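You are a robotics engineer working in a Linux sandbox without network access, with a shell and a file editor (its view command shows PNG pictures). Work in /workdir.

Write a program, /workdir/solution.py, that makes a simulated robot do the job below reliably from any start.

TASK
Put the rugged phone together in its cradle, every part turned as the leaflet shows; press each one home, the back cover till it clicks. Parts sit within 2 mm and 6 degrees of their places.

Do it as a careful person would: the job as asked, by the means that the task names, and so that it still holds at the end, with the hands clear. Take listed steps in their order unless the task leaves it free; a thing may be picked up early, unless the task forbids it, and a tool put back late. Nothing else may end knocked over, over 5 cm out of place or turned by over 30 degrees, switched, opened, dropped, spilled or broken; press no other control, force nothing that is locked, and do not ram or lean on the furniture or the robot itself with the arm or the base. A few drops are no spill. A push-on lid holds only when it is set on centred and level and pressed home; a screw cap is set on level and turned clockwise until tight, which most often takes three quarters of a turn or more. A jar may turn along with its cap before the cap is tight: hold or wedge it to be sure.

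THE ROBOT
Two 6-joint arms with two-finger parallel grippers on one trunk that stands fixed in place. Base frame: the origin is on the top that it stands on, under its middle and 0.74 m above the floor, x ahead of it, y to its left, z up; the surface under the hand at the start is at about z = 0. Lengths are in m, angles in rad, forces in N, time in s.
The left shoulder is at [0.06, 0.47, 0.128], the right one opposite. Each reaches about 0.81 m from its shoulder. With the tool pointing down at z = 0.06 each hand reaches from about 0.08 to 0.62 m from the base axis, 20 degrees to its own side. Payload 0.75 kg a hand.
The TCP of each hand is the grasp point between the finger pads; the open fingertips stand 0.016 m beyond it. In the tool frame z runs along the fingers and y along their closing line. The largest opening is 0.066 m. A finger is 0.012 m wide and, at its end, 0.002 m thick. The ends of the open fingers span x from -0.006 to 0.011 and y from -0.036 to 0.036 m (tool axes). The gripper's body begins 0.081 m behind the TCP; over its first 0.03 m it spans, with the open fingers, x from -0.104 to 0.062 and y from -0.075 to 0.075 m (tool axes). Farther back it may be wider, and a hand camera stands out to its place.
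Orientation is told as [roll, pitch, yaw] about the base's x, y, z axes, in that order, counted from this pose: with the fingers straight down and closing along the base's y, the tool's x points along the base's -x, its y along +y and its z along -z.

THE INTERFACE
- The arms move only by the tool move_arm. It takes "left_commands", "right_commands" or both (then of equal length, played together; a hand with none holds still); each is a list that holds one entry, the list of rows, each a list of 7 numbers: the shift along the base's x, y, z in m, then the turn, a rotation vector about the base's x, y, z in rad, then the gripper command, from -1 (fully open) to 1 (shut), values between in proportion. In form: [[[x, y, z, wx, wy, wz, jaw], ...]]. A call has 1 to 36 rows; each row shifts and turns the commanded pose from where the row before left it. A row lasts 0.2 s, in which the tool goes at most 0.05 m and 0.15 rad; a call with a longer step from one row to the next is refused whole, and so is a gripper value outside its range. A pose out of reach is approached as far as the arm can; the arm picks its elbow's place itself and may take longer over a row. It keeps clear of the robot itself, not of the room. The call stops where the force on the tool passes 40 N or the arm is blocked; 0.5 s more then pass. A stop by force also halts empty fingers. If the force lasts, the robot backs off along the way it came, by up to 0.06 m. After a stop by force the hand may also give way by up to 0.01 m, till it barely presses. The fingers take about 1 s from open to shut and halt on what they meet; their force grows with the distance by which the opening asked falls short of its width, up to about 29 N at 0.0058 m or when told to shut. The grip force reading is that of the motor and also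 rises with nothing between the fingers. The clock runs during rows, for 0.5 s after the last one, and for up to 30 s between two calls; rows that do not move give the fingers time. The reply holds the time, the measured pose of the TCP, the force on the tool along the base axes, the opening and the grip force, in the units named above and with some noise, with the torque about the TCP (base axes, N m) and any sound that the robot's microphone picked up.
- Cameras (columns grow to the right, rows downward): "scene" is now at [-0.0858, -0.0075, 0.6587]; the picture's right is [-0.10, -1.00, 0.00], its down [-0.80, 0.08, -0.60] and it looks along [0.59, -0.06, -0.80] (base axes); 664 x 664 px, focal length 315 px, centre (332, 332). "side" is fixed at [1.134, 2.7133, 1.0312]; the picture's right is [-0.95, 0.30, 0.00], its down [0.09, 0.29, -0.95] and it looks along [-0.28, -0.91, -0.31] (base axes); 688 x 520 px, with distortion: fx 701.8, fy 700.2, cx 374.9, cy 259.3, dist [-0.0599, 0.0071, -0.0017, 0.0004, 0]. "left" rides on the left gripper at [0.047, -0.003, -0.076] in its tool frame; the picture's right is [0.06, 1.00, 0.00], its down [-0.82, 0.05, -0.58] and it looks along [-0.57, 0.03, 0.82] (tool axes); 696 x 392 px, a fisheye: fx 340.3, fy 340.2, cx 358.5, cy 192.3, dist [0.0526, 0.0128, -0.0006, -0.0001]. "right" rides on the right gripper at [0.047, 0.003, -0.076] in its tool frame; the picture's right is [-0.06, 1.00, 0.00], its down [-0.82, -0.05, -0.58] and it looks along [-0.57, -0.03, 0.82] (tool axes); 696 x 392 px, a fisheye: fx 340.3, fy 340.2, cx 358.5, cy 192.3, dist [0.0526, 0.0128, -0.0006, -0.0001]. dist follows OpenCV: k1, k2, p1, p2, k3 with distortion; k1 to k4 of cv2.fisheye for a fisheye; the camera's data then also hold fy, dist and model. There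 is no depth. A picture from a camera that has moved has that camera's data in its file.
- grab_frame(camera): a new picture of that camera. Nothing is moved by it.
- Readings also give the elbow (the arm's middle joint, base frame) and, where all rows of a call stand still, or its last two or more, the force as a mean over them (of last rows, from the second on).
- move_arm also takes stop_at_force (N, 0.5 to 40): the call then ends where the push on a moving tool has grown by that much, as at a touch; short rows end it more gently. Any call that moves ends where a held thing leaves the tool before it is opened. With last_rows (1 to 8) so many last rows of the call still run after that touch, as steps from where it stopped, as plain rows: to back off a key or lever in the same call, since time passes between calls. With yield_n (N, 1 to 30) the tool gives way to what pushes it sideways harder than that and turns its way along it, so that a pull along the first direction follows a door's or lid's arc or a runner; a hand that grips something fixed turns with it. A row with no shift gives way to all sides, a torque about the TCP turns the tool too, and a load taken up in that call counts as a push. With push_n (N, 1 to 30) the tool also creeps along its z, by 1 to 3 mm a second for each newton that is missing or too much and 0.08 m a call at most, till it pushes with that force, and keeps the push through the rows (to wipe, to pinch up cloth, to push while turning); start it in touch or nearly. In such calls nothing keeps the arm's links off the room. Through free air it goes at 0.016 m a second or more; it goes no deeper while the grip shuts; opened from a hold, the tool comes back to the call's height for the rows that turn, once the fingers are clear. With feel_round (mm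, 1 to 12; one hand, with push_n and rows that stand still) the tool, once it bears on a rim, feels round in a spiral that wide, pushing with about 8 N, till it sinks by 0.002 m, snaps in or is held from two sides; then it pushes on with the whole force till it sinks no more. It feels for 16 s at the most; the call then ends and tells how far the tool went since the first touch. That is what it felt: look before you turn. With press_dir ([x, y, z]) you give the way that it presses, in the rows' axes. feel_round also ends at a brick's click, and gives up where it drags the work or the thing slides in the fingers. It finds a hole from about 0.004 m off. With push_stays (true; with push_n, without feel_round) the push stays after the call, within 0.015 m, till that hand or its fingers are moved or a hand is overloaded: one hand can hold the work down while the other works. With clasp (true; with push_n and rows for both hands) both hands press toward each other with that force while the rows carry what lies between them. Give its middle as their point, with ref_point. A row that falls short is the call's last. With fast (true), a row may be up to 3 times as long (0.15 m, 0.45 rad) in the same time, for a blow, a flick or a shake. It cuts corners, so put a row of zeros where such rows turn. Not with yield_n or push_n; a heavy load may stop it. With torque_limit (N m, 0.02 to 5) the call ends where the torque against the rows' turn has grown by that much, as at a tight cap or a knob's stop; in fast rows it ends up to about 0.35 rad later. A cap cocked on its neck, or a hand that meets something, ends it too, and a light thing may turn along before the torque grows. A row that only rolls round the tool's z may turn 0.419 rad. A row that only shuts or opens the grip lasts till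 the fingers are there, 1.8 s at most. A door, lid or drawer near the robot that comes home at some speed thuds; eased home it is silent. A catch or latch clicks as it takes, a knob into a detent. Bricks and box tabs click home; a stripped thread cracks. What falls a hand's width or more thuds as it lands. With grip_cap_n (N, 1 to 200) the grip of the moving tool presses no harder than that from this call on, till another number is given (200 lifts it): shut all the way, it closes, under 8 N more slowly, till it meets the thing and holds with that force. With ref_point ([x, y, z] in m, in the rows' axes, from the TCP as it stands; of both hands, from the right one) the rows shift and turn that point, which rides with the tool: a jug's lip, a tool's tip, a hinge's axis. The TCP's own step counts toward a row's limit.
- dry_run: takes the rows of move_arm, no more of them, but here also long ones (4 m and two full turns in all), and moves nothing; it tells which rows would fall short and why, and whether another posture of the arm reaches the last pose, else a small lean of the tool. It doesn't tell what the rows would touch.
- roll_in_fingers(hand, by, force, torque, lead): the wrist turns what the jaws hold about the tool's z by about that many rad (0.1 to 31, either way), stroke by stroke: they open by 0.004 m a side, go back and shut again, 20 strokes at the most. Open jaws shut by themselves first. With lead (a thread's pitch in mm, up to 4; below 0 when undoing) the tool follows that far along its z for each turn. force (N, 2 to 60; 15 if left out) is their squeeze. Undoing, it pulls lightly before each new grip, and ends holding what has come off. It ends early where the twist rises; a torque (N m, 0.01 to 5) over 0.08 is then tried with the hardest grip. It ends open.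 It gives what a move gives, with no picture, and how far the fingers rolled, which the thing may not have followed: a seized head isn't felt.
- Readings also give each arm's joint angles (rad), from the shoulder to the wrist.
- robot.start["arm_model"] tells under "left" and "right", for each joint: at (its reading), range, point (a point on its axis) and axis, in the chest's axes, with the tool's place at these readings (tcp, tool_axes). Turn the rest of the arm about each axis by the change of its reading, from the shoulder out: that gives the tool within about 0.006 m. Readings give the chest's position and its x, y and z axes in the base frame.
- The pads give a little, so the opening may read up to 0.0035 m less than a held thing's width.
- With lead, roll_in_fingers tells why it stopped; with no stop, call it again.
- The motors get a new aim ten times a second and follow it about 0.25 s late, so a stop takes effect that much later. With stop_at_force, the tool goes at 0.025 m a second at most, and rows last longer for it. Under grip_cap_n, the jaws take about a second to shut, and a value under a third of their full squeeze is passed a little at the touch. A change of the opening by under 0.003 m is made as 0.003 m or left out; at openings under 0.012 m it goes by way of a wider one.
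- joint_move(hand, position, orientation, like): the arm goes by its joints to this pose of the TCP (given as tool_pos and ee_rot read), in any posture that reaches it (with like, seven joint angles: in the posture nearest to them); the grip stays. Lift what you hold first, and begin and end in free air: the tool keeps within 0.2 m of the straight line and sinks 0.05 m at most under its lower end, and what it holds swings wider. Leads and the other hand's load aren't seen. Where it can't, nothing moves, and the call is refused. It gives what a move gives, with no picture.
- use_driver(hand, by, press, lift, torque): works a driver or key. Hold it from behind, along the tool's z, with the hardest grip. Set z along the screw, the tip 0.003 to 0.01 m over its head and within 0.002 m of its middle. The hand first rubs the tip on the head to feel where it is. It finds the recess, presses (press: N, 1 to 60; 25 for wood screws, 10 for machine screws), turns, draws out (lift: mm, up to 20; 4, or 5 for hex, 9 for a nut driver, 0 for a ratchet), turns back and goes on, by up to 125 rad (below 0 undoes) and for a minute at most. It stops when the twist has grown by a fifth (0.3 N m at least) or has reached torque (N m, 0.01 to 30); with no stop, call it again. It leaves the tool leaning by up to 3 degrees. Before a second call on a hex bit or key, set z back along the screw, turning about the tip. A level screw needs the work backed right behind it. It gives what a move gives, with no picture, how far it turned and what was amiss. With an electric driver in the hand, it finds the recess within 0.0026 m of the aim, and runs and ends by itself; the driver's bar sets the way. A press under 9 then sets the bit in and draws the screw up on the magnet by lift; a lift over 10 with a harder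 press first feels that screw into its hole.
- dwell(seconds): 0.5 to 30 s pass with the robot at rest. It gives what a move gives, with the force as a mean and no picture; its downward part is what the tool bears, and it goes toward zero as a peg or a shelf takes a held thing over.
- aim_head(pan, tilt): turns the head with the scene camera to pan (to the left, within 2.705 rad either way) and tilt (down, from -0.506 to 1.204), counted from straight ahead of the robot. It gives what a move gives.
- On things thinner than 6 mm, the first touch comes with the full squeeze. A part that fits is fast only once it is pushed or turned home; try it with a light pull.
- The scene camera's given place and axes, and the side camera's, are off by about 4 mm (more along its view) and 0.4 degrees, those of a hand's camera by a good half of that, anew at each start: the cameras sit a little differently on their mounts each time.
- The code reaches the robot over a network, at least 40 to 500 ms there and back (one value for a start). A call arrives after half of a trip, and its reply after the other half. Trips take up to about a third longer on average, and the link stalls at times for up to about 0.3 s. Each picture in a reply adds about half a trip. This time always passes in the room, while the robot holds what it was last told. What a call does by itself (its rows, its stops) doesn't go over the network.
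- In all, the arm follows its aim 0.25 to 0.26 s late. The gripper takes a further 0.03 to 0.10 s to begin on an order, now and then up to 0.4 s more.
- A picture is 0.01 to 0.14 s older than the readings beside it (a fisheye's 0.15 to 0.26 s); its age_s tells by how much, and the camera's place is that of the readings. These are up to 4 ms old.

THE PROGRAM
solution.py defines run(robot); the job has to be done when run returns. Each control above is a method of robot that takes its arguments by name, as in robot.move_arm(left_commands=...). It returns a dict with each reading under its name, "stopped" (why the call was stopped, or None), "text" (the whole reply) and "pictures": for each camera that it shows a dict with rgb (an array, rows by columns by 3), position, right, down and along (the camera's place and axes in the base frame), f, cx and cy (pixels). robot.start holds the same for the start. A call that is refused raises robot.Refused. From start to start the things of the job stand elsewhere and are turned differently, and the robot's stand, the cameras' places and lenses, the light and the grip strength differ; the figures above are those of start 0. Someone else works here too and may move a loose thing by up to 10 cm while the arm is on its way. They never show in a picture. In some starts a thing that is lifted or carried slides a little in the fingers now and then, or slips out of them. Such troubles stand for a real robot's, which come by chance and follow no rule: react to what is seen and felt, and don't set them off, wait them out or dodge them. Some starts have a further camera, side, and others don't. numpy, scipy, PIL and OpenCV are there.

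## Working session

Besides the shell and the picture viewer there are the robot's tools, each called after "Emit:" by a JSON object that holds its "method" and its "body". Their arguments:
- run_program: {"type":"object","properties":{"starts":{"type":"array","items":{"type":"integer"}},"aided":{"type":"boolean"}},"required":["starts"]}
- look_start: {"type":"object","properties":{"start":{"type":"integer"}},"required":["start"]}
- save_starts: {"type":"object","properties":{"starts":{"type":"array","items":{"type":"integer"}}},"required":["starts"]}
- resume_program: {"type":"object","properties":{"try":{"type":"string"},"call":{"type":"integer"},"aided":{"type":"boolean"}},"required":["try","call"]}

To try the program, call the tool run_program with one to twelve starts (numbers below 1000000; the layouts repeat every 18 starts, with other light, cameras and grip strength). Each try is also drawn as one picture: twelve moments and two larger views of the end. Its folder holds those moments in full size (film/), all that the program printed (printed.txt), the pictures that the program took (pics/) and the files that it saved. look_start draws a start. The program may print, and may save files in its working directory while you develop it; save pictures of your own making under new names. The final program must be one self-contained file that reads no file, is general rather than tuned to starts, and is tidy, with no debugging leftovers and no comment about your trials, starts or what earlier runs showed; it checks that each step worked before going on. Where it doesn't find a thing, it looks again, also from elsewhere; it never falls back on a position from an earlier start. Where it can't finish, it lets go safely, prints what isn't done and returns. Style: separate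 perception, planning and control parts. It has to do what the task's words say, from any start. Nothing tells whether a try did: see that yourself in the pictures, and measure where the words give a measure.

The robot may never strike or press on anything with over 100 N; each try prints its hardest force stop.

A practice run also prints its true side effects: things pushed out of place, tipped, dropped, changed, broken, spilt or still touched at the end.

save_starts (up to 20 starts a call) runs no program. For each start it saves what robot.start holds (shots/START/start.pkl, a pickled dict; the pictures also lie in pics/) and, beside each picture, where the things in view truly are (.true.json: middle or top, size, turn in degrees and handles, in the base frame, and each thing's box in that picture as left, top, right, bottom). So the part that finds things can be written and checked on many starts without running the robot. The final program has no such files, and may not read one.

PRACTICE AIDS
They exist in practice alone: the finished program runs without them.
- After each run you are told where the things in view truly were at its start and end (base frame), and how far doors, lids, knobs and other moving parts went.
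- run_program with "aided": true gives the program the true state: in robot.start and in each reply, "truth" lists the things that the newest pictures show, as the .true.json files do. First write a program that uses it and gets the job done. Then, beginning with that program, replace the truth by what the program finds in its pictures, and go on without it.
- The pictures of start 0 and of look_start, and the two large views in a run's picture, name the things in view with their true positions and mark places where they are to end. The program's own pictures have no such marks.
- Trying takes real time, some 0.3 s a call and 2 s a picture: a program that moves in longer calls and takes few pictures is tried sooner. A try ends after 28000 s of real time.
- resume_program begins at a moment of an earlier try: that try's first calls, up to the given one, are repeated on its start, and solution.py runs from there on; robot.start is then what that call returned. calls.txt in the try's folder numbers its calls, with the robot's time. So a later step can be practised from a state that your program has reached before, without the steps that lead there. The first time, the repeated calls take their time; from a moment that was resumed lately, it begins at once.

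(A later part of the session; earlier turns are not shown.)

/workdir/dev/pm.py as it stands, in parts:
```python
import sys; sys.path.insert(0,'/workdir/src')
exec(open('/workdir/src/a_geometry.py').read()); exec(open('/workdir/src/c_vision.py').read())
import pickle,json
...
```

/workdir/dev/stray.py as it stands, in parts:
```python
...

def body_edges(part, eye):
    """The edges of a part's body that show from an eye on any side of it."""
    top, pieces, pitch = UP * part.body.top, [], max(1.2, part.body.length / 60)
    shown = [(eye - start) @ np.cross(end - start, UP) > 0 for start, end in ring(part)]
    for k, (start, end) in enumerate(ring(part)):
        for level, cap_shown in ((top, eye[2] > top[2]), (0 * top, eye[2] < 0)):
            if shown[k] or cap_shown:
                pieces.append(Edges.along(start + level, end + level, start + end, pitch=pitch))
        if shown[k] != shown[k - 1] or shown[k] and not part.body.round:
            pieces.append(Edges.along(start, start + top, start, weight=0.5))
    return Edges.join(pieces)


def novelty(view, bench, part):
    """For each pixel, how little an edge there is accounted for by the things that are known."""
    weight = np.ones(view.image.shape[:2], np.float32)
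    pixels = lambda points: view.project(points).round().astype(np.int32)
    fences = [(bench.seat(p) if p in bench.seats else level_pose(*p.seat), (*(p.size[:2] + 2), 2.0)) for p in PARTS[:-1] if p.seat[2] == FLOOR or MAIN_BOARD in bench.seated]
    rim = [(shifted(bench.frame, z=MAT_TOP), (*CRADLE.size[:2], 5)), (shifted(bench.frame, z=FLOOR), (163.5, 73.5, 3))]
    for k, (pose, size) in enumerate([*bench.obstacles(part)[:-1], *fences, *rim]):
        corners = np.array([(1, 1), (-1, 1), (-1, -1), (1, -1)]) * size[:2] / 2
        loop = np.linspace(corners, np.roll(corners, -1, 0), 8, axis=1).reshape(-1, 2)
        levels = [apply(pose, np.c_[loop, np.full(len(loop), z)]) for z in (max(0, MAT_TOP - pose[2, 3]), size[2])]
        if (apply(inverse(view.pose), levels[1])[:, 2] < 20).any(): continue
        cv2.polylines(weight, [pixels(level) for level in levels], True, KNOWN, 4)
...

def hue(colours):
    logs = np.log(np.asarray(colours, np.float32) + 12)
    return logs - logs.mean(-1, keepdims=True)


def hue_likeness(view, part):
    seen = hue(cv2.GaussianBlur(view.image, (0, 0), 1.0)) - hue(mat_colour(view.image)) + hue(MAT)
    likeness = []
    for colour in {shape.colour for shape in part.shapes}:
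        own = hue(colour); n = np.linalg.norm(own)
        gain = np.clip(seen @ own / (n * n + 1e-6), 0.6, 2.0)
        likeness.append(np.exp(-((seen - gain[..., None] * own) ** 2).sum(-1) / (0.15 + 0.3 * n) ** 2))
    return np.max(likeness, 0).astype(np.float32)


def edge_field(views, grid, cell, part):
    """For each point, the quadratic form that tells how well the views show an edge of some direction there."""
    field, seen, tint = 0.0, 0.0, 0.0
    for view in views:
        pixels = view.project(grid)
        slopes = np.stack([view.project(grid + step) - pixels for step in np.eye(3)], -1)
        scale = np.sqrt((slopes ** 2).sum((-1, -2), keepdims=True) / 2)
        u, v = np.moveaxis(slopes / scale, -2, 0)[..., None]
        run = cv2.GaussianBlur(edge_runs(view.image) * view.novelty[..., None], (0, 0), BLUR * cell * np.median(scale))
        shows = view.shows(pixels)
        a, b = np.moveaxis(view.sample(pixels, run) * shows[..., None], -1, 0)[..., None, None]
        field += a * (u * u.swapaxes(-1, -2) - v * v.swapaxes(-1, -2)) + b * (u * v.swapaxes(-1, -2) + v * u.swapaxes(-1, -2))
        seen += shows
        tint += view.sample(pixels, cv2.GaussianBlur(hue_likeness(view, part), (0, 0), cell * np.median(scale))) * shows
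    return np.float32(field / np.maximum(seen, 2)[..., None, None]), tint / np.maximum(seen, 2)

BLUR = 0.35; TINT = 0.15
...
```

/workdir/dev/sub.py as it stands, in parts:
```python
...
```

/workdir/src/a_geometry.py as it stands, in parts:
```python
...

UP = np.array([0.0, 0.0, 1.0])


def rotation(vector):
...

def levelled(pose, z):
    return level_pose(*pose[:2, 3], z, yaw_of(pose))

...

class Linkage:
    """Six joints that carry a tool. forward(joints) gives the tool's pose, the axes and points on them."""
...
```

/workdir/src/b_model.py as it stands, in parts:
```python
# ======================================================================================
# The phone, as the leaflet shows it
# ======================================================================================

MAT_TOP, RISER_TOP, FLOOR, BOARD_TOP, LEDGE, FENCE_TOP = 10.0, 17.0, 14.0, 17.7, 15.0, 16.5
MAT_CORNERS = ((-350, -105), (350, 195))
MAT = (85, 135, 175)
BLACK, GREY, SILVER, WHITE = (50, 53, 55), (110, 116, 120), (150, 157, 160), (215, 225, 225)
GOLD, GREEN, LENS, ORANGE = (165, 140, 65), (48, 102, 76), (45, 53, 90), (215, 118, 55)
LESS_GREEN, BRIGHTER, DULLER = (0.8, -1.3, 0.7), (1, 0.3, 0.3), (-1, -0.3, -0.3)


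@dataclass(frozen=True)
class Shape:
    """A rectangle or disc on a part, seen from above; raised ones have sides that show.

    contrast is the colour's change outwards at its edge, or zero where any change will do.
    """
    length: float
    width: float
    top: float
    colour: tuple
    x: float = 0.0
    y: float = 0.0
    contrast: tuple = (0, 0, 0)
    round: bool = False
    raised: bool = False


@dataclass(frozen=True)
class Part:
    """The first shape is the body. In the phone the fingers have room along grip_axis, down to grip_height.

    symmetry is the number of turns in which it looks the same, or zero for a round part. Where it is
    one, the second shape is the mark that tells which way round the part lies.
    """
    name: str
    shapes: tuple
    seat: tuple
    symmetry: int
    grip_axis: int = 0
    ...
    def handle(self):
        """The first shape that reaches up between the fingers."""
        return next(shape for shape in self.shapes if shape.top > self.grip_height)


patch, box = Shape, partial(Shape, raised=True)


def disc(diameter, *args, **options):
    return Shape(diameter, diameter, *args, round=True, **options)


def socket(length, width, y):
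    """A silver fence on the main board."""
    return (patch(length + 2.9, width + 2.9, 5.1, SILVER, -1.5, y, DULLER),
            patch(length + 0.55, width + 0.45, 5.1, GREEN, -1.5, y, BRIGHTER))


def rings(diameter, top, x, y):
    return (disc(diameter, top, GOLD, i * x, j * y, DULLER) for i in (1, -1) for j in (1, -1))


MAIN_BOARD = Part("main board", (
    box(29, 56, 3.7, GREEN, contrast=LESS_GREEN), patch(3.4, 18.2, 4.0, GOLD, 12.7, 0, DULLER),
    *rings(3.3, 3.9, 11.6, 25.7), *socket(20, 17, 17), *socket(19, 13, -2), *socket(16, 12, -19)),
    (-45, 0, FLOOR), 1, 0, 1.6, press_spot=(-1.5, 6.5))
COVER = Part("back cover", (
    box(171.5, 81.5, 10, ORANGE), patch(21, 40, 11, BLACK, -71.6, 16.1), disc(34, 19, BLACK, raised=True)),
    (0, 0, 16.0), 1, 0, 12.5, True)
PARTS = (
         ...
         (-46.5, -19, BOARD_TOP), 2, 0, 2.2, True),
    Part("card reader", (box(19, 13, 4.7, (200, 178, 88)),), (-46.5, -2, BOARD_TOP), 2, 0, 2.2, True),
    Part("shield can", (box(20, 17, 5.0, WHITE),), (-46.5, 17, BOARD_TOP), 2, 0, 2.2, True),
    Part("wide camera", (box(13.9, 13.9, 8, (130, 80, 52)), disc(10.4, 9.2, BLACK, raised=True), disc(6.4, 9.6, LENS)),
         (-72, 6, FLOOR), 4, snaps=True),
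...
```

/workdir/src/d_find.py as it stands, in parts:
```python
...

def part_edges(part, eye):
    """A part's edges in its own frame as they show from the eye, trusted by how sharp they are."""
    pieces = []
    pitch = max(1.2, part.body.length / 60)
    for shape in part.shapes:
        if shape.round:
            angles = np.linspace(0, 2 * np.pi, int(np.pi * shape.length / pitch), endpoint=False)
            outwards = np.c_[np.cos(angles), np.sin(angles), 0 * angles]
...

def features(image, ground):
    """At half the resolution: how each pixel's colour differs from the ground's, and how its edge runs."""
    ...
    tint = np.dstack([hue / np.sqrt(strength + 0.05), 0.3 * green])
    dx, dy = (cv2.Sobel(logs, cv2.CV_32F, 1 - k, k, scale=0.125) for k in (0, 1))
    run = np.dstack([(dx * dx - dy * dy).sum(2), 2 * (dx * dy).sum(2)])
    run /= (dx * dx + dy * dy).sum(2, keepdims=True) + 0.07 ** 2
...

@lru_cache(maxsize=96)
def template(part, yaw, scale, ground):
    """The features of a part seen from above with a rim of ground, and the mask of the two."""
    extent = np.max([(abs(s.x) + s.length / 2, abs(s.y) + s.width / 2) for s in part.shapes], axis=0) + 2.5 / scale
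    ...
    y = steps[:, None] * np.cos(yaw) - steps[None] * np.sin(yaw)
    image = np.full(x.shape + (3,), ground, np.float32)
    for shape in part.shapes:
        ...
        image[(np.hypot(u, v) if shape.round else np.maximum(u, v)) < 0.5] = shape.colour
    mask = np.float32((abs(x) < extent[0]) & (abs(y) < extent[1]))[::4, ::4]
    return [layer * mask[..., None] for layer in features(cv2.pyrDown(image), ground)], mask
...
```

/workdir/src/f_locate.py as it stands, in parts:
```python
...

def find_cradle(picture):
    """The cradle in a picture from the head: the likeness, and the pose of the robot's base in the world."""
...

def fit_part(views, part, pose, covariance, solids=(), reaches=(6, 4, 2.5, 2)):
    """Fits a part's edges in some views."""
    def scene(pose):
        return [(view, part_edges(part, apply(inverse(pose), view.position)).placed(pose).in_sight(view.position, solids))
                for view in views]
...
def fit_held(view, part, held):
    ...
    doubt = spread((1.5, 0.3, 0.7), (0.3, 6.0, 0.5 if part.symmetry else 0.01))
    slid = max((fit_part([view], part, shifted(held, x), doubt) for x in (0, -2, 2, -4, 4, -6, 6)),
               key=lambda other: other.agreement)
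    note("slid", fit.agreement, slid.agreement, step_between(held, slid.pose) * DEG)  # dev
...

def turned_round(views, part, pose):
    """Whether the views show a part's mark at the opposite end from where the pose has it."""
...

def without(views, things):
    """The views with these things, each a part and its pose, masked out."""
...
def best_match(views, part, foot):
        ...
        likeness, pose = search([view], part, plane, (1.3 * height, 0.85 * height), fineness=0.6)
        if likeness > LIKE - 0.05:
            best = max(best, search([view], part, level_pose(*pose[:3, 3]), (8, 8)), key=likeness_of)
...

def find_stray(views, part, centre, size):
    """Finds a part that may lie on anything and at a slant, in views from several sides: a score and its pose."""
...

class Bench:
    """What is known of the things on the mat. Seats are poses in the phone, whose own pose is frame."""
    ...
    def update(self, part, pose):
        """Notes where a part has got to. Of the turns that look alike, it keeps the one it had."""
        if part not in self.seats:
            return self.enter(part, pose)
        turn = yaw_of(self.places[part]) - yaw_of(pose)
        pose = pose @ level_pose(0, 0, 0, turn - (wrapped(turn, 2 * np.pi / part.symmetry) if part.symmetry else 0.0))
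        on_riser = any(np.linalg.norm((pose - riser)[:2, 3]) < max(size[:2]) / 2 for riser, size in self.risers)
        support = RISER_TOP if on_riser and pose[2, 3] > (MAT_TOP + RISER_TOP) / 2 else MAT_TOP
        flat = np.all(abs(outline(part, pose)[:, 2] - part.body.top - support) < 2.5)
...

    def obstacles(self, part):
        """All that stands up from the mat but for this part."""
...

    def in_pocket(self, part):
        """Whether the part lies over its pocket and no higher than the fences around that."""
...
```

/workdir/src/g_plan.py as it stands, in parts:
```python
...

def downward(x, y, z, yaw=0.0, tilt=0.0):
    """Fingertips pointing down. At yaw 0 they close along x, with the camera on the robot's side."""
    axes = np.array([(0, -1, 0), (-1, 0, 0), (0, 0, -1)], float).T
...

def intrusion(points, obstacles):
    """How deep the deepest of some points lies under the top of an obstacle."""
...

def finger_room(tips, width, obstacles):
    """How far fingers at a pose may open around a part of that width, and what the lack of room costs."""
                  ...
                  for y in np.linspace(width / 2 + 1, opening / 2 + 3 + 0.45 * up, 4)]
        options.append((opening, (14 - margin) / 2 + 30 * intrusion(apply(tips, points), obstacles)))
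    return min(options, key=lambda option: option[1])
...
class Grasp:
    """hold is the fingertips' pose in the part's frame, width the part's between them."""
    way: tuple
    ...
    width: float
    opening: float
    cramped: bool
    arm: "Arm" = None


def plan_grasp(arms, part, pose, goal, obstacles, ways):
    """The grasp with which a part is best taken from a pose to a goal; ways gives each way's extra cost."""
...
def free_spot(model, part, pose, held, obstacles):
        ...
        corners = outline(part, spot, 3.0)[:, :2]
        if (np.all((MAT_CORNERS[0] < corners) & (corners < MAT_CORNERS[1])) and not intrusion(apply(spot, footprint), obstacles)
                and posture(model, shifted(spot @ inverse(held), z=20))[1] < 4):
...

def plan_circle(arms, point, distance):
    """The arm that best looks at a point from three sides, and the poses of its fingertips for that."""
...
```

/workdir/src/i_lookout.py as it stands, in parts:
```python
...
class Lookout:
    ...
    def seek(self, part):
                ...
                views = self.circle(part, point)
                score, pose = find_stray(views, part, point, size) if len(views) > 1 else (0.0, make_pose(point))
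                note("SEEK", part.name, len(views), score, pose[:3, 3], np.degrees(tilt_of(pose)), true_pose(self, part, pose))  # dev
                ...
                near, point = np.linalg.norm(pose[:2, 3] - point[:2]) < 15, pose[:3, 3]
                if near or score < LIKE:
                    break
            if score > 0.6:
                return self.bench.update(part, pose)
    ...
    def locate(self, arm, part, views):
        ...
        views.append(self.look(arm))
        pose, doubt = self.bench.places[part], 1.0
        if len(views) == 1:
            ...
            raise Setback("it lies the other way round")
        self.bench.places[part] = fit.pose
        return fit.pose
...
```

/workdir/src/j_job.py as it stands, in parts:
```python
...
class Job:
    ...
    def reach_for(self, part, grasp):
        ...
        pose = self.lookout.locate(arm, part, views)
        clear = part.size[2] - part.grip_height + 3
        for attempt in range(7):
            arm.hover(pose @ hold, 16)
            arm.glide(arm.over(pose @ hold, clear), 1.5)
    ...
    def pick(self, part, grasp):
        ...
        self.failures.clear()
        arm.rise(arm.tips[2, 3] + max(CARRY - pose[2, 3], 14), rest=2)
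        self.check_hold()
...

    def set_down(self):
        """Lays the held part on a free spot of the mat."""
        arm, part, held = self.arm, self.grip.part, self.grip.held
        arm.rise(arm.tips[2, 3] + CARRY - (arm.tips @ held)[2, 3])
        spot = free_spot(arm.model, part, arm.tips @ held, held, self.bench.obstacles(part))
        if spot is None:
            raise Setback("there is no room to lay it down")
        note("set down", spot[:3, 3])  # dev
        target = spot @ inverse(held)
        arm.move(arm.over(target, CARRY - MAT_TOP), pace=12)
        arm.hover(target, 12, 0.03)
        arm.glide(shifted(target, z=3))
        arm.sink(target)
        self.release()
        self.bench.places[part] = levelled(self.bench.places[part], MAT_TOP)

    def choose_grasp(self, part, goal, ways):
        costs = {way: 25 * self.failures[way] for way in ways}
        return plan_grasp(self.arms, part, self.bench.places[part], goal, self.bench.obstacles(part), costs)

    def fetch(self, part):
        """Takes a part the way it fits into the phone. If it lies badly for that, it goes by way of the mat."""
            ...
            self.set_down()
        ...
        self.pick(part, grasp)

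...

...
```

```bash
cd /workdir && cp -r src keep/src_v1b && cat > /tmp/e1.py <<'E'
exec(open('/workdir/dev/sub.py').read())
# ---- model
sub('src/b_model.py','''    symmetry is the number of turns in which it looks the same, or zero for a round part. Where it is
    one, the second shape is the mark that tells which way round the part lies.
''','''    symmetry is the number of turns in which it looks the same, or zero for a round part.
''')
sub('src/b_model.py','''        return next(shape for shape in self.shapes if shape.top > self.grip_height)
''','''        return next(shape for shape in self.shapes if shape.top > self.grip_height)

    @property
    def middle(self):
        return UP * self.body.top / 2

    @property
    def rim(self):
        """The corners of the body's foot, anticlockwise."""
        angles = np.arange(12) * np.pi / 6
        corners = np.c_[np.cos(angles), np.sin(angles)] if self.body.round else SQUARE
        return np.c_[corners * self.size[:2] / 2, np.zeros(len(corners))]

    def heights(self, pose):
        """The heights of the body's lowest and highest corner in a pose."""
        corners = apply(pose, np.r_[self.rim, self.rim + 2 * self.middle])
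        return corners[:, 2].min(), corners[:, 2].max()

    def colours(self, x, y, ground):
        """The colours and heights of the part's top at some places."""
        colours, heights = np.full(x.shape + (3,), ground, np.float32), np.zeros(x.shape)
        for shape in self.shapes:
            u, v = abs(x - shape.x) / shape.length, abs(y - shape.y) / shape.width
            inside = (np.hypot(u, v) if shape.round else np.maximum(u, v)) < 0.5
            colours[inside], heights[inside] = shape.colour, shape.top
        return colours, heights
''')
sub('src/a_geometry.py','UP = np.array([0.0, 0.0, 1.0])\n','UP = np.array([0.0, 0.0, 1.0])\nSQUARE = np.array([(1, 1), (-1, 1), (-1, -1), (1, -1)])\n')
sub('src/a_geometry.py','def levelled(','''def tumbled(pose):
    """Whether a part in this pose lies on its side or upside down."""
    return pose[2, 2] < 0.65


def levelled(''')
sub('src/b_model.py','''    Part("card reader", (box(19, 13, 4.7, (200, 178, 88)),), (-46.5, -2, BOARD_TOP), 2, 0, 2.2, True),
    Part("shield can", (box(20, 17, 5.0, WHITE),), (-46.5, 17, BOARD_TOP), 2, 0, 2.2, True),
''','''    Part("card reader", (box(19, 13, 4.7, BRASS), *(patch(0.8, 9.8, 4.7, GOLD, x) for x in (-7.4, 0, 7.4)),
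                         *(patch(14.8, 0.8, 4.7, GOLD, 0, y) for y in (-4.6, 0, 4.6))),
         (-46.5, -2, BOARD_TOP), 2, 0, 2.2, True),
    Part("shield can", (box(20, 17, 5.0, WHITE), *(disc(1.4, 5.0, GREY, x, y) for x in (-6, 0, 6) for y in (-4, 4))),
         (-46.5, 17, BOARD_TOP), 2, 0, 2.2, True),
''')
sub('src/b_model.py','GOLD, GREEN, LENS, ORANGE = (165, 140, 65), (48, 102, 76), (45, 53, 90), (215, 118, 55)','GOLD, BRASS, GREEN, LENS, ORANGE = (165, 140, 65), (200, 178, 88), (48, 102, 76), (45, 53, 90), (215, 118, 55)')
# ---- edges
sub('src/d_find.py','''def part_edges(part, eye):
    """A part's edges in its own frame as they show from the eye, trusted by how sharp they are."""
    pieces = []
    pitch = max(1.2, part.body.length / 60)
    for shape in part.shapes:
        if shape.round:
''','''def body_edges(part, eye):
    """The edges of a part's bare body that show from an eye on any side of it."""
    sides, top = list(zip(part.rim, np.roll(part.rim, -1, 0))), 2 * part.middle
    shown = [(eye - start) @ np.cross(end - start, UP) > 0 for start, end in sides]
    pieces, pitch = [], max(1.2, part.body.length / 60)
    for k, (start, end) in enumerate(sides):
        for level, face_shown in ((top, eye[2] > top[2]), (0.0, eye[2] < 0)):
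            if shown[k] or face_shown:
                pieces.append(Edges.along(start + level, end + level, start + end, pitch=pitch))
        if shown[k] != shown[k - 1] or shown[k] and not part.body.round:
            pieces.append(Edges.along(start, start + top, start, weight=0.5))
    return Edges.join(pieces)


def part_edges(part, eye):
    """A part's edges in its own frame as they show from the eye, trusted by how sharp they are."""
    if unit(eye)[2] < 0.25:
        return body_edges(part, eye)
    pieces, pitch = [], max(1.2, part.body.length / 60)
    for shape in part.shapes:
        if min(shape.length, shape.width) < 1.5:
            continue
        if shape.round:
''')
sub('src/d_find.py','''def features(image, ground):''','''def edge_runs(logs, faintest):
    """How the edge through each pixel runs, as a vector at twice its normal's angle that fades on faint edges."""
    dx, dy = (cv2.Sobel(logs, cv2.CV_32F, 1 - k, k, scale=0.125) for k in (0, 1))
    runs = np.dstack([(dx * dx - dy * dy).sum(2), 2 * (dx * dy).sum(2)])
    return runs / ((dx * dx + dy * dy).sum(2, keepdims=True) + faintest ** 2)


def features(image, ground):''')
between('src/d_find.py','''    dx, dy = (cv2.Sobel(logs, cv2.CV_32F, 1 - k, k, scale=0.125) for k in (0, 1))
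    run = ''','\n\n@lru_cache(maxsize=96)','    return cv2.pyrDown(tint), cv2.pyrDown(edge_runs(logs, 0.07))\n')
between('src/d_find.py','    image = np.full(x.shape','    mask = np.float32((abs(x)','    image, _ = part.colours(x, y, ground)\n')
between('src/f_locate.py','def turned_round(','def without(','''def hue(colours):
    logs = np.log(np.asarray(colours, np.float32) + 12)
    return logs - logs.mean(-1, keepdims=True)


def pattern_match(views, part, pose, unseen=0.0):
    """How the pattern on a part's top correlates with the views, by hue more than by brightness."""
    steps = np.linspace(-0.45, 0.45, 31)
    x, y = (grid.ravel() for grid in np.meshgrid(steps * part.body.length, steps * part.body.width))
    colours, heights = part.colours(x, y, MAT)
    inside = np.hypot(x, y) < 0.45 * part.body.length if part.body.round else heights > 0
    matches = []
    for view in views:
        pixels = view.project(apply(pose, np.c_[x, y, heights]))
        seen = view.shows(pixels) & inside
        if unit(apply(inverse(pose), view.position))[2] > 0.25 and seen.sum() > 0.5 * inside.sum():
            shown, drawn = (np.log(image[seen] + 12) + 1.5 * hue(image[seen]) for image in (view.sample(pixels), colours))
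            matches.append(unit((shown - shown.mean(0)).ravel()) @ unit((drawn - drawn.mean(0)).ravel()))
    return np.mean(matches) if matches else unseen


def turned(part, pose, turn):
    """A part's pose turned about its middle, in its own axes."""
    return pose @ make_pose(part.middle - rotation(turn) @ part.middle, rotation(turn))


def outline(part, pose, margin=0.0):
    return apply(pose, np.c_[SQUARE * (part.size[:2] / 2 + margin), np.full(4, part.body.top)])


''')
between('src/f_locate.py','def find_stray(','class Bench:','')
open('/workdir/src/f_stray.py','w').write('''# ======================================================================================
# Perception: a part that has fallen or been moved, and may lie on anything, any way up
# ======================================================================================


def novelty(view, bench, part):
    """For each pixel, the weight of an edge there: less where known things account for it."""
    weights = np.ones(view.image.shape[:2], np.float32)
    for things, filled in ((bench.solids(part), True), (bench.fixtures(), False)):
        for pose, size in things:
            loop = np.linspace(SQUARE, np.roll(SQUARE, -1, 0), 8, axis=1).reshape(-1, 2) * size[:2] / 2
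            loops = [view.project(apply(pose, np.c_[loop, np.full(len(loop), z)])).round().astype(np.int32)
                     for z in (size[2], max(0.0, MAT_TOP - pose[2, 3]))]
            cv2.polylines(weights, loops, True, 0.35, 4)
            if filled:
                cv2.fillPoly(weights, loops[:1], 0.35)
    return weights


def hue_likeness(view, part):
    """For each pixel, how near its hue is to one of the part's, up to 1."""
    seen, likeness = hue(cv2.GaussianBlur(view.image, (0, 0), 1.0)) - hue(mat_colour(view.image)) + hue(MAT), 0.0
    for own in hue([shape.colour for shape in part.shapes]):
        depth = np.clip(seen @ own / (own @ own + 1e-6), 0.6, 2.0)[..., None]
        distance = np.linalg.norm(seen - depth * own, axis=2) / (0.15 + 0.3 * np.linalg.norm(own))
        likeness = np.maximum(likeness, np.exp(-distance ** 2))
    return np.float32(likeness)


def evidence(views, bench, part, grid, cell):
    """For each point of a grid: the quadratic form that rates new edges there by their direction, and the hue."""
    forms, hues, count = 0.0, 0.0, 0
    for view in views:
        pixels, level = view.project(grid), grid.mean(2, keepdims=True)
        slopes = np.stack([view.project(level + step) - view.project(level) for step in np.eye(3)], -1)
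        scale = np.linalg.norm(slopes, axis=(-2, -1), keepdims=True) / np.sqrt(2)
        slopes, blur = np.float32(slopes / scale), cell * np.median(scale)
        runs = edge_runs(np.log(cv2.GaussianBlur(view.image, (0, 0), 0.8) + 12), 0.05)
        runs = cv2.GaussianBlur(runs * novelty(view, bench, part)[..., None], (0, 0), 0.35 * blur)
        seen = view.shows(pixels)
        for run, form in zip(cv2.split(runs), np.float32([[(-1, 0), (0, 1)], [(0, -1), (-1, 0)]])):
            forms += (view.sample(pixels, run) * seen)[..., None, None] * (slopes.swapaxes(-2, -1) @ form @ slopes)
        hues += view.sample(pixels, cv2.GaussianBlur(hue_likeness(view, part), (0, 0), blur)) * seen
        count += seen
    count = np.float32(np.maximum(count, 2))
    return forms.reshape(*count.shape, 9) / count[..., None], hues / count


def wireframe(part, pitch):
    """Points on the body's edges, about its middle, in groups with the direction of their edges."""
    def spaced(start, end):
        count = max(1, int(np.linalg.norm(end - start) / pitch))
        return np.linspace(start, end, 2 * count + 1)[1::2]

    rim, half = part.rim, part.middle
    groups = [(unit(end - start), np.vstack([side * spaced(start, end) + level for side in (1, -1) for level in (half, -half)]))
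              for start, end in zip(rim, rim[1:len(rim) // 2 + 1])]
    return groups if part.body.round else groups + [(UP, np.vstack([spaced(point - half, point + half) for point in rim]))]


def attitudes(part):
    """The turns in which a part mostly comes to rest: flat on a face, or leaning on a level edge."""
    rolls = np.arange(-75, 91, 15) if part.size.max() < 50 else np.arange(-16, 17, 8)
    return [rotation(np.radians((0, 0, yaw))) @ rotation(axis * np.radians(roll)) for yaw in np.arange(0, 180, 7.5)
            for axis in np.eye(3)[:2 if part.symmetry in (1, 2) else 1] for roll in rolls]


def body_guesses(views, bench, part, centre, size):
    """For each attitude, the place in a window where the part's edges and hue fit best: a score and the pose."""
    cell = max(1.2, np.linalg.norm(part.size[:2]) / 24)
    margin, shape = int(np.linalg.norm(part.size) / 2 / cell) + 2, np.array([size / cell, size / cell, 16 / cell], int) + 1
    corner = np.r_[centre[:2] - size / 2, MAT_TOP + part.middle[2]]
    grid = corner + cell * (np.moveaxis(np.indices(shape + 2 * margin), 0, -1) - margin)

    def window(volume, offset=(0, 0, 0)):
        return volume[tuple(slice(margin + k, margin + k + n) for k, n in zip(offset, shape))]

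    forms, hues = evidence(views, bench, part, grid, cell)
    middles, groups, guesses = window(grid), wireframe(part, 2 * cell), []
    prior = np.where(depths(middles, bench.obstacles(part)) > 0.7, -1.0, 0.15 * window(hues))
    headroom = middles[..., 2] - np.where(np.all(abs(middles[..., :2]) < CRADLE.size[:2] / 2 - 5, -1), FLOOR, MAT_TOP)
    for turn in attitudes(part):
        total = np.zeros(shape, np.float32)
        for direction, points in groups:
            rating = forms.reshape(-1, 9) @ np.float32(np.outer(turn @ direction, turn @ direction)).ravel()
            for offset in np.round(points @ turn.T / cell).astype(int):
                total += window(rating.reshape(hues.shape), offset)
        pose = make_pose(-turn @ part.middle, turn)
        scores = (total / sum(len(points) for _, points in groups) + prior) * (headroom + part.heights(pose)[0] > -cell)
        best = np.unravel_index(scores.argmax(), shape)
        guesses.append((scores[best], shifted(pose, *middles[best])))
    return sorted(guesses, key=likeness_of, reverse=True)


def best_turned(fit, part, pose, angle):
    """The best of the fits that start from a pose turned a little this way and that."""
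    return max((fit(turned(part, pose, turn)) for turn in product((0, -angle, angle), repeat=3)), key=agreement_of)


def find_stray(views, bench, part, centre, size):
    """Finds a part in a window that the views show from several sides: how much of its edges shows, and its pose."""
    def fit_body(pose):
        reaches = (12, 8, 5, 3, 2) if part.size.max() > 40 else (5, 3, 2)
        return fit_part(views, part, pose, spread(max(1.5, part.size[0] / 20), 6), (), reaches, body_edges)

    def fit_top(pose):
        return fit_part(views, part, pose, spread(2.0, (8, 8, 4 if part.symmetry else 0.01)))

    def rating(score, fit):
        return fit.agreement + score / 2 - (depths(apply(fit.pose, part.middle), bench.solids(part)) > 0.7)

    guesses = body_guesses(views, bench, part, centre, size)[:30]
    guesses += [search(views, part, level_pose(*centre[:2], foot), (size, size), fineness=0.7, ground=ground)
                for foot in (10, 14, 18, 23) for ground in (MAT, GREY)]
    _, fit = max(((score, fit_body(pose)) for score, pose in guesses), key=lambda guess: rating(*guess))
    for _ in range(2):
        fit = best_turned(fit_body, part, fit.pose, 0.3)
    ways_round = [turned(part, fit.pose, turn) for turn in (np.zeros(3), *np.pi * np.eye(3))]
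    matches = [pattern_match(views, part, pose, unseen=0.25) for pose in ways_round]
    pose = ways_round[np.argmax(matches)]
    note("stray", fit.agreement, np.array(matches))  # dev
    if not tumbled(pose):
        fit = best_turned(fit_top, part, pose, 0.12)
        pose = fit.pose
    return fit.agreement, pose


''')
sub('src/f_locate.py','''def fit_part(views, part, pose, covariance, solids=(), reaches=(6, 4, 2.5, 2)):''','''def fit_part(views, part, pose, covariance, solids=(), reaches=(6, 4, 2.5, 2), edges=part_edges):''')
sub('src/f_locate.py','[(view, part_edges(part, apply(inverse(pose), view.position))','[(view, edges(part, apply(inverse(pose), view.position))')
sub('src/f_locate.py','''def find_cradle(''','''def agreement_of(fit):
    return fit.agreement


def find_cradle(''')
sub('src/f_locate.py','''    slid = max((fit_part([view], part, shifted(held, x), doubt) for x in (0, -2, 2, -4, 4, -6, 6)),
               key=lambda other: other.agreement)''','''    slid = max((fit_part([view], part, shifted(held, x), doubt) for x in (0, -2, 2, -4, 4, -6, 6)), key=agreement_of)''')
between('src/f_locate.py','    def obstacles(self, part):','    def in_pocket(','''    def fixtures(self):
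        """The risers, the cradle's bars, and the phone's frame with its inner rim and its fences."""
        bars = [(level_pose(bar.x, bar.y, 0), (bar.length, bar.width, bar.top)) for bar in BARS]
        fences = [(self.frame @ level_pose(*part.seat), (*part.size[:2] + 2, 2.0)) for part in PARTS if part.seat[2] == FLOOR]
        frame = [(self.frame, (*CRADLE.size[:2] - inset, FENCE_TOP)) for inset in (0.0, 8.7)]
        return [*self.risers, *bars, *frame, *fences]

    def obstacles(self, part):
        """All that stands up from the mat but for this part."""
        return self.solids(part) + self.fixtures()

''')
between('src/g_plan.py','def intrusion(','def finger_room(','')
sub('src/g_plan.py','30 * intrusion(apply(tips, points), obstacles)','30 * depths(apply(tips, points), obstacles).max()')
sub('src/g_plan.py','not intrusion(apply(spot, footprint), obstacles)','not depths(apply(spot, footprint), obstacles).any()')
sub('src/a_geometry.py','class Linkage:','''def depths(points, solids):
    """How deep each point lies under the top of a solid, given as the pose of its foot and its size."""
    depth = np.zeros(points.shape[:-1])
    for pose, size in solids:
        local = apply(inverse(pose), points)
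        inside = np.all(abs(local[..., :2]) < np.array(size[:2]) / 2, axis=-1)
        depth = np.maximum(depth, inside * (size[2] - local[..., 2]))
    return depth


class Linkage:''')
E
python3 /tmp/e1.py && cat > /tmp/t1.py <<'E'
exec(open('dev/lib.py').read())
import re
def sample(f):
    vs,name,point,size,pose,tr,others=load_cp(f); run=f.rsplit('/',1)[0]; n=int(re.findall(r'seek(\d+)',f)[0])
    cp=max((int(re.findall(r'cp(\d+)',c)[0]),c) for c in glob.glob(run+'/cp*.pkl') if int(re.findall(r'cp(\d+)',c)[0])<=n)[1]
    b=load_cp(cp)[0].bench
    for d in ('places','seats','seated'): setattr(b,d,{BY[p.name]:v for p,v in getattr(b,d).items()})
    for v in vs: v.image=v.image.astype(np.float32)
    return vs,BY[name],point,size,tr,b
E
cp /tmp/t1.py dev/samples.py
cat > dev/t_stray.py <<'E'
exec(open('dev/samples.py').read())
F=json.load(open(sys.argv[2] if len(sys.argv)>2 else 'dev/seeks.json')); N=[]
note=lambda *a:N.append(a)
for f in F[int(sys.argv[1])::2]:
    vs,part,point,size,tr,b=sample(f); t=time.time()
    score,pose=find_stray(vs,b,part,point,size)
    c=apply(pose,part.middle); tl=np.degrees(np.arccos(pose[2,2])); d=np.linalg.norm(c[:2]-tr[0][:2,3])
    dy=np.degrees(wrapped(yaw_of(pose)-yaw_of(tr[0]),2*np.pi/part.symmetry)) if part.symmetry and tr[2]<50 else 0
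    print('OK ' if d<2.5 and abs(tl-tr[2])<(4.5 if tr[2]<50 else 9) and abs(dy)<4 else 'BAD',f[5:8],f[14:16],f[21:25],part.name.replace(' ','_')[:9],size,tr[2],'%.0fs a%.2f %.2f d%.1f t%.0f y%.0f'%(time.time()-t,N[-1][1],score,d,tl,dy),N[-1][2],flush=True)
E
cat > dev/t_stray.sh <<'E'
cd /workdir; (OMP_NUM_THREADS=1 python3 dev/t_stray.py 0 $1 > /tmp/o0.txt 2>&1 & OMP_NUM_THREADS=1 python3 dev/t_stray.py 1 $1 > /tmp/o1.txt 2>&1; wait); cat /tmp/o0.txt /tmp/o1.txt | sort -k5,5 -k2,4 > /tmp/o.txt
E
(timeout 40 python3 dev/t_stray.py 0) 
```

```text
OK  022 13 0086 main_boar 130 0 15s a0.82 0.85 d0.9 t1 y-0 [0.56 0.25 0.25 0.08]
OK  022 13 0172 storage_m 130 0 11s a0.96 0.99 d0.4 t1 y-0 [0.85 0.25 0.25 0.85]
```

```bash
cd /workdir && (sh dev/t_stray.sh >/dev/null 2>&1 &) ; sleep 3; cat > /tmp/e2.py <<'E'
exec(open('/workdir/dev/sub.py').read())
# ---- planning
sub('src/g_plan.py','''def downward(x, y, z, yaw=0.0, tilt=0.0):
    """Fingertips pointing down. At yaw 0 they close along x, with the camera on the robot's side."""''','''LEAN_BACK, LEAN_OVER = np.radians(32), np.radians(-42)


def downward(x, y, z, yaw=0.0, tilt=0.0):
    """Fingertips pointing down. At yaw 0 they close along x, with the camera on the robot's side.

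    Tilt raises the camera. Near the mat, the gripper's body leaves room from LEAN_BACK to LEAN_OVER.
    """''')
between('src/g_plan.py','def plan_grasp(','def plan_circle(','''def easiest(arms, options, places):
    """Of some grasps with their costs, the best one and its arm, counting the postures at the part's places."""
    least, best = np.inf, None
    for (cost, grasp), arm in product(sorted(options, key=lambda option: option[0]), arms):
        if cost < least:
            cost += sum(posture(arm.model, shifted(place @ grasp.hold, z=20))[1] for place in places)
            if cost < least:
                least, best = cost, replace(grasp, arm=arm)
    return best


def plan_grasp(arms, part, pose, goal, obstacles, ways):
    """The grasp with which a part is best taken from a pose to a goal; ways gives each way's extra cost."""
    options = []
    for way, turn, tilt in product(ways, (0, np.pi), np.radians((0, 4, -4, 8, -8, 13, -13, 19, -19, 26, -26))):
        height = part.grip_height + 5 * abs(np.sin(tilt))
        hold = level_pose(0, 0, 0, np.radians(way[0])) @ downward(0, way[1], height, turn, tilt)
        width = part.handle.width if way[0] else part.handle.length
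        leans = np.array([tilt_of(place @ hold) for place in (pose, goal)])
        if width < FULL_OPENING - 6 and leans.max() < LEAN_BACK:
            opening, cramp = finger_room(pose @ hold, width, obstacles)
            cost = ways[way] + abs(way[1]) + np.mean((np.degrees(leans) / 5) ** 2) + cramp
            options.append((cost, Grasp(way, hold, width, opening, part.size[2] - part.grip_height, cramp > 0)))
    return easiest(arms, options, (pose, goal))


def plan_tipping(arms, part, pose, obstacles, failures):
    """The grasp on a tumbled part that brings it nearest to upright once the hand has leant over."""
    options, obstacles = [], [*obstacles, (np.eye(4), (1000, 1000, MAT_TOP + 1))]
    for angle, lean, lift in product(range(0, 360, 10 if part.body.round else 90), (1.0, 0.7, 0.3, 0.0), range(6)):
        closing = (pose @ level_pose(0, 0, 0, np.radians(angle)))[:3, 0]
        down = unit(closing * closing[2] - UP)
        axes = np.c_[np.cross(closing, down), closing, down] @ rotation((0, lean * LEAN_BACK, 0))
        tips = make_pose(apply(pose, part.middle) + lift * UP, axes)
        hold, width = inverse(pose) @ tips, part.body.width if angle % 180 else part.body.length
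        depth = part.heights(pose)[1] - tips[2, 3] + 5 * np.sin(lean * LEAN_BACK)
        if abs(closing[2]) < 0.4 and width < FULL_OPENING - 6 and depth > 2.5:
            opening, cramp = finger_room(tips, width, obstacles)
            left = np.degrees(np.arccos((downward(0, 0, 0, 0, LEAN_OVER) @ inverse(hold))[2, 2]))
            cost = left / 2 + 30 * abs(closing[2]) - width + 2 * lift + cramp + 25 * failures[angle]
            options.append((cost, Grasp(angle, hold, width, opening, depth, cramp > 0)))
    return easiest(arms, options, (pose,))


def laying_holds(part, held):
    """The fingertips' pose from the spot where they lay a part down, then any that they will need there next.

    It is laid level if the hand can lean that far. Otherwise it is tipped as far as the hand leans over.
    """
    if -held[2, 2] > np.cos(LEAN_BACK):
        return [inverse(held)]
    hold = downward(0, 0, 0, 0, LEAN_OVER)
    return [shifted(hold, z=-part.heights(hold @ held)[0]), downward(0, 0, 5, 0, LEAN_BACK)]


def free_spot(model, part, pose, holds, obstacles):
    """The nearest pose on the mat at which a held part has room all round and the arm is at ease."""
    def distance(spot):
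        return np.hypot(*(spot[:2] - pose[:2, 3])) + 50 * abs(wrapped(spot[2] - yaw_of(pose)))

    half = part.size[:2] / 2 + (5 if part is COVER else 16)
    footprint = [(x, y, 0) for x, y in product(*(np.linspace(-h, h, int(h / 3) + 2) for h in half))]
    grid = product(np.arange(-320, 321, 15), np.arange(-80, 141, 15), (yaw_of(pose), np.pi / 2, -np.pi / 2))
    for x, y, yaw in sorted(grid, key=distance):
        spot = level_pose(x, y, MAT_TOP, yaw)
        if (on_mat(outline(part, spot, 3.0)) and not depths(apply(spot, footprint), obstacles).any()
                and all(posture(model, shifted(spot @ hold, z=20))[1] < 4 for hold in holds)):
            return spot
    return None


''')
sub('src/g_plan.py','''    """hold is the fingertips' pose in the part's frame, width the part's between them."""''','''    """hold is the fingertips' pose in the part's frame, width the part's between them, depth their reach below its top."""''')
sub('src/g_plan.py','''    opening: float
''','''    opening: float
    depth: float
''')
sub('src/f_locate.py','def without(','''def on_mat(points, margin=0.0):
    return np.all((MAT_CORNERS[0] < points[..., :2] + margin) & (points[..., :2] - margin < MAT_CORNERS[1]))


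def without(''')
sub('src/f_locate.py','        if likeness > LIKE - 0.05:','        if likeness > LIKE - 0.05 and on_mat(pose[:3, 3], 25):')
sub('src/f_locate.py','''        if part not in self.seats:
            return self.enter(part, pose)
        turn''','''        if part not in self.seats:
            self.enter(part, pose)
        if tumbled(pose):
            self.places[part] = pose
            return
        turn''')
# ---- looking
sub('src/i_lookout.py','find_stray(views, part, point, size)','find_stray(views, self.bench, part, point, size)')
sub('src/i_lookout.py','''                if near or score < LIKE:
                    break
            if score > 0.6:''','''                if near or score < 0.5:
                    break
            if score > 0.68:''')
between('src/i_lookout.py','        pose, doubt = self.bench.places[part], 1.0','        self.bench.places[part] = fit.pose','''        pose, doubt, needed = self.bench.places[part], 1.0, 0.5
        if len(views) == 1 and not tumbled(pose):
            likeness, near = search_near(views, part, pose, 20)
            note("likeness", likeness)  # dev
            pose, doubt, needed = (near, 2.0, 0.5) if likeness > LIKE else (pose, 1.0, 0.65)
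        turns = 2 * doubt if part.symmetry and not tumbled(pose) else 0.01
        fit = fit_part(views, part, pose, spread((doubt, doubt, 0.3), (0.1, 0.1, turns)))
        note("located", fit.seen, fit.agreement, fit.pose[:3, 3], np.degrees(yaw_of(fit.pose)), true_pose(self, part, fit.pose))  # dev
        if fit.agreement < needed:
            overlay(views[-1], part, fit.pose)  # dev
            raise Setback("it does not show where it was")
        as_it_lies, turned_round = (pattern_match(views, part, turned(part, fit.pose, UP * turn)) for turn in (0, np.pi))
        note("mark", part.name, as_it_lies, turned_round)  # dev
        if part.symmetry == 1 and turned_round > as_it_lies + 0.05:
            raise Setback("it lies the other way round")
''')
# ---- job
sub('src/j_job.py','        clear = part.size[2] - part.grip_height + 3\n','        clear = grasp.depth + 3\n')
sub('src/j_job.py','arm.hover(pose @ hold, 16)','arm.hover(pose @ hold, max(16, clear + 6))')
sub('src/j_job.py','max(CARRY - pose[2, 3], 14)','max(CARRY - part.heights(pose)[0], 14)')
between('src/j_job.py','    def set_down(self):','    def push(','''    def set_down(self):
        """Lays the held part on a free spot of the mat."""
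        arm, part, held = self.arm, self.grip.part, self.grip.held
        arm.rise(arm.tips[2, 3] + CARRY - part.heights(arm.tips @ held)[0])
        holds = laying_holds(part, held)
        spot = free_spot(arm.model, part, arm.tips @ inverse(holds[0]), holds, self.bench.obstacles(part))
        if spot is None:
            raise Setback("there is no room to lay it down")
        note("set down", spot[:3, 3])  # dev
        target = spot @ holds[0]
        arm.move(arm.over(target, CARRY - MAT_TOP), pace=12)
        arm.hover(target, 12, 0.03)
        arm.glide(shifted(target, z=3))
        arm.sink(target)
        note("laid", arm.miss(target) * DEG, arm.force)  # dev
        self.release()
        self.bench.places[part] = levelled(self.bench.places[part], MAT_TOP)

    def set_upright(self, part):
        """Tips a tumbled part over, a quarter turn at a time, until it lies the right way up."""
        for _ in range(4):
            pose = self.bench.places[part]
            if not tumbled(pose):
                return
            self.pick(part, plan_tipping(self.arms, part, pose, self.bench.obstacles(part), self.failures))
            self.set_down()
            self.lookout.seek(part)
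        raise Setback("it does not come to lie the right way up")

    def choose_grasp(self, part, goal, ways):
        costs = {way: 25 * self.failures[way] for way in ways}
        return plan_grasp(self.arms, part, self.bench.places[part], goal, self.bench.obstacles(part), costs)

    def fetch(self, part):
        """Takes a part the way it fits into the phone. If it lies badly for that, it goes by way of the mat."""
        self.set_upright(part)
        pose, seat = self.bench.places[part], self.bench.seat(part)
        grasp = self.choose_grasp(part, seat, [fitting_way(part)])
        if grasp is None or grasp.cramped or self.failures[grasp.way] > 1 or tilt_of(pose) > 0.03 or pose[2, 3] > RISER_TOP + 1:
            self.pick(part, self.choose_grasp(part, levelled(pose, MAT_TOP), all_ways(part)))
            self.set_down()
            grasp = self.choose_grasp(part, seat, [fitting_way(part)])
        self.pick(part, grasp)

''')
E
sleep 570; cat /tmp/o0.txt /tmp/o1.txt | wc -l
```

```text
116
```

```bash
cd /workdir && while pgrep -f t_stray.py >/dev/null; do sleep 5; done; sleep 1; grep -c OK /tmp/o.txt; awk '$1=="BAD" || $7>30 || $10<0.8' /tmp/o.txt; echo; awk '$7<50{k=$5; gsub(/[\[\]]/,""); m=$14; for(i=15;i<=17;i++) if($i>m) m=$i; if(!(k in lo)||m<lo[k]) lo[k]=m} END{for(k in lo) printf "%s %s; ", k, lo[k]}' /tmp/o.txt
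```

```text
109
OK  026 23 1824 battery 40 11 11s a0.78 0.78 d0.5 t11 y-0 [ 0.51  0.25  0.25 -0.03]
BAD 026 23 1817 battery 130 11 11s a0.77 0.69 d58.1 t4 y-3 [ 0.42  0.25  0.25 -0.16]
BAD 026 24 1451 coin_moto 130 180 7s a0.75 0.75 d0.5 t166 y0 [-0.13  0.25  0.25 -0.13]
OK  026 23 1163 earphone_ 130 180 9s a0.85 0.85 d0.1 t174 y0 [-0.18  0.25  0.25 -0.18]
OK  026 23 1240 earphone_ 40 180 3s a0.97 0.97 d0.3 t179 y0 [-0.16  0.25  0.25 -0.16]
OK  026 24 1229 earphone_ 40 41 4s a0.89 0.98 d0.7 t40 y-1 [0.74 0.25 0.25 0.74]
BAD 026 24 1222 earphone_ 130 41 11s a0.62 0.70 d0.3 t28 y3 [0.4  0.25 0.25 0.4 ]
OK  026 23 0829 earpiece 130 90 10s a0.89 0.89 d0.6 t90 y0 [0.52 0.25 0.25 0.52]
OK  026 24 0979 earpiece 130 180 9s a0.91 0.91 d0.9 t176 y0 [-0.31  0.25  0.25 -0.31]
OK  026 24 0986 earpiece 40 180 3s a0.98 0.98 d0.7 t178 y0 [-0.32  0.25  0.25 -0.32]
BAD 026 24 1145 front_cam 130 0 6s a0.90 0.90 d0.5 t178 y3 [0.14 0.25 0.25 0.14]
OK  026 22 1504 loudspeak 130 46 10s a0.90 0.95 d0.4 t45 y1 [0.7  0.25 0.25 0.7 ]
OK  026 22 1511 loudspeak 40 46 5s a0.90 0.92 d0.5 t46 y0 [0.76 0.25 0.25 0.76]
BAD 026 24 1613 loudspeak 130 4 9s a0.94 0.94 d35.4 t178 y-35 [0.08 0.25 0.25 0.08]
OK  022 14 0720 main_came 130 90 8s a0.90 0.90 d1.2 t89 y0 [0.12 0.25 0.25 0.12]
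OK  026 22 0658 main_came 130 54 8s a0.76 0.76 d0.4 t55 y0 [0.4  0.25 0.25 0.4 ]
OK  026 22 0696 main_came 40 54 3s a0.81 0.81 d0.4 t54 y0 [0.45 0.25 0.25 0.45]
BAD 026 23 0620 main_came 130 90 7s a0.69 0.69 d38.2 t167 y0 [0.07 0.25 0.25 0.07]
BAD 026 24 0532 shield_ca 130 32 12s a0.74 0.74 d24.3 t176 y-89 [-0.04  0.25  0.25 -0.04]
OK  022 14 0228 storage_m 130 42 11s a0.91 0.92 d0.5 t42 y0 [0.77 0.25 0.25 0.78]
OK  022 14 0235 storage_m 40 42 4s a0.93 0.94 d0.3 t42 y-0 [0.81 0.25 0.25 0.82]
OK  026 22 0587 wide_came 130 180 7s a0.93 0.93 d0.5 t178 y0 [-0.08  0.25  0.25 -0.08]
OK  026 24 0795 wide_came 130 180 7s a0.94 0.94 d0.1 t177 y0 [-0.26  0.25  0.25 -0.26]
OK  026 25 0657 wide_came 130 180 6s a0.92 0.92 d0.1 t178 y0 [-0.21  0.25  0.25 -0.21]

battery 0.37; front_cam 0.25; loudspeak 0.25; earpiece 0.75; charging_ 0.65; shield_ca 0.25; main_came 0.84; earphone_ 0.4; card_read 0.36; wide_came 0.79; storage_m 0.64; main_boar 0.27; coin_moto 0.8; back_cove 0.8; 
```

```bash
cd /workdir && python3 /tmp/e2.py && python3 - <<'E'
exec(open('/workdir/dev/sub.py').read())
sub('src/f_locate.py','    return np.mean(matches) if matches else unseen','    return max(matches, default=unseen)')
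sub('src/f_stray.py','unseen=0.25','unseen=0.3')
sub('src/f_stray.py','''        return fit.agreement + score / 2 - (depths(apply(fit.pose, part.middle), bench.solids(part)) > 0.7)
''','''        middle = apply(fit.pose, part.middle)
        sunk = depths(middle, bench.solids(part)) > 0.7 or part.heights(fit.pose)[0] < ground_under(middle) - 3.0
        return fit.agreement + score / 2 - sunk
''')
sub('src/f_stray.py','''    headroom = middles[..., 2] - np.where(np.all(abs(middles[..., :2]) < CRADLE.size[:2] / 2 - 5, -1), FLOOR, MAT_TOP)
''','''    headroom = middles[..., 2] - ground_under(middles)
''')
sub('src/f_stray.py','def novelty(','''def ground_under(points):
    return np.where(np.all(abs(points[..., :2]) < CRADLE.size[:2] / 2 - 5, axis=-1), FLOOR, MAT_TOP)


def novelty(''')
E
python3 - <<'E'
exec(open('/workdir/dev/lib.py').read())
import re
# negatives: windows that do not hold the part
out=[];seen=set()
for f in sorted(glob.glob('runs/026*/seek*.pkl')):
    vs,name,point,size,pose,tr,others=load_cp(f)
    if tr is None or len(vs)<2: continue
    if abs(tr[0][:2,3]-point[:2]).max()>size/2+12 and on_mat(point,25):
        k=(f[:16],name,tuple(np.round(point[:2]/25)),size)
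        if k not in seen: seen.add(k); out.append(f)
json.dump(out,open('dev/seeks_neg.json','w')); print(len(out))
E
sh dev/t_stray.sh dev/seeks_neg.json; cat /tmp/o.txt; (sh dev/t_stray.sh >/dev/null 2>&1 &)
```

```text
18
BAD 026 24 1476 coin_moto 130 180 6s a0.56 0.56 d178.8 t149 y0 [-0.2   0.3   0.3  -0.19]
BAD 026 24 1483 coin_moto 40 180 3s a0.76 0.61 d100.1 t10 y0 [0.51 0.3  0.3  0.51]
BAD 026 24 1523 coin_moto 130 180 6s a0.77 0.54 d100.0 t20 y0 [0.58 0.3  0.3  0.58]
BAD 026 23 1170 earphone_ 40 180 3s a0.79 0.79 d63.8 t90 y0 [-0.   0.3  0.3 -0. ]
BAD 026 23 1225 earphone_ 40 180 3s a0.61 0.61 d69.5 t166 y0 [0.02 0.3  0.3  0.02]
BAD 026 23 0836 earpiece 40 90 3s a0.68 0.68 d34.0 t173 y0 [0.24 0.3  0.3  0.24]
BAD 026 23 0890 earpiece 130 90 8s a0.72 0.72 d146.3 t154 y0 [-0.15  0.3   0.3  -0.15]
BAD 026 23 0928 earpiece 130 90 8s a0.82 0.82 d127.4 t158 y0 [0.14 0.3  0.3  0.14]
BAD 026 23 0935 earpiece 40 90 3s a0.62 0.62 d222.0 t164 y0 [0.27 0.3  0.3  0.27]
BAD 026 23 0969 earpiece 130 90 8s a0.62 0.62 d226.1 t163 y0 [0.27 0.3  0.3  0.27]
BAD 026 22 0665 main_came 40 54 3s a0.41 0.41 d96.6 t152 y0 [-0.07  0.3   0.3  -0.07]
BAD 026 22 0719 main_came 130 54 7s a0.60 0.60 d200.8 t154 y0 [-0.21  0.3   0.3  -0.21]
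BAD 026 23 0650 main_came 130 90 6s a0.59 0.59 d160.5 t157 y0 [-0.23  0.3   0.3  -0.23]
BAD 026 24 0594 shield_ca 130 32 10s a0.51 0.51 d360.0 t58 y85 [0.3 0.3 0.3 0.3]
BAD 026 24 0601 shield_ca 40 32 3s a0.54 0.54 d329.2 t102 y-89 [0.3  0.01 0.01 0.3 ]
BAD 026 24 0733 shield_ca 130 32 10s a0.60 0.60 d150.0 t155 y-89 [0.08 0.3  0.3  0.08]
BAD 026 22 0644 wide_came 40 180 2s a0.66 0.66 d109.3 t178 y0 [0.28 0.3  0.3  0.28]
BAD 026 24 0802 wide_came 40 180 3s a0.62 0.53 d37.1 t18 y0 [0.67 0.3  0.3  0.67]
```

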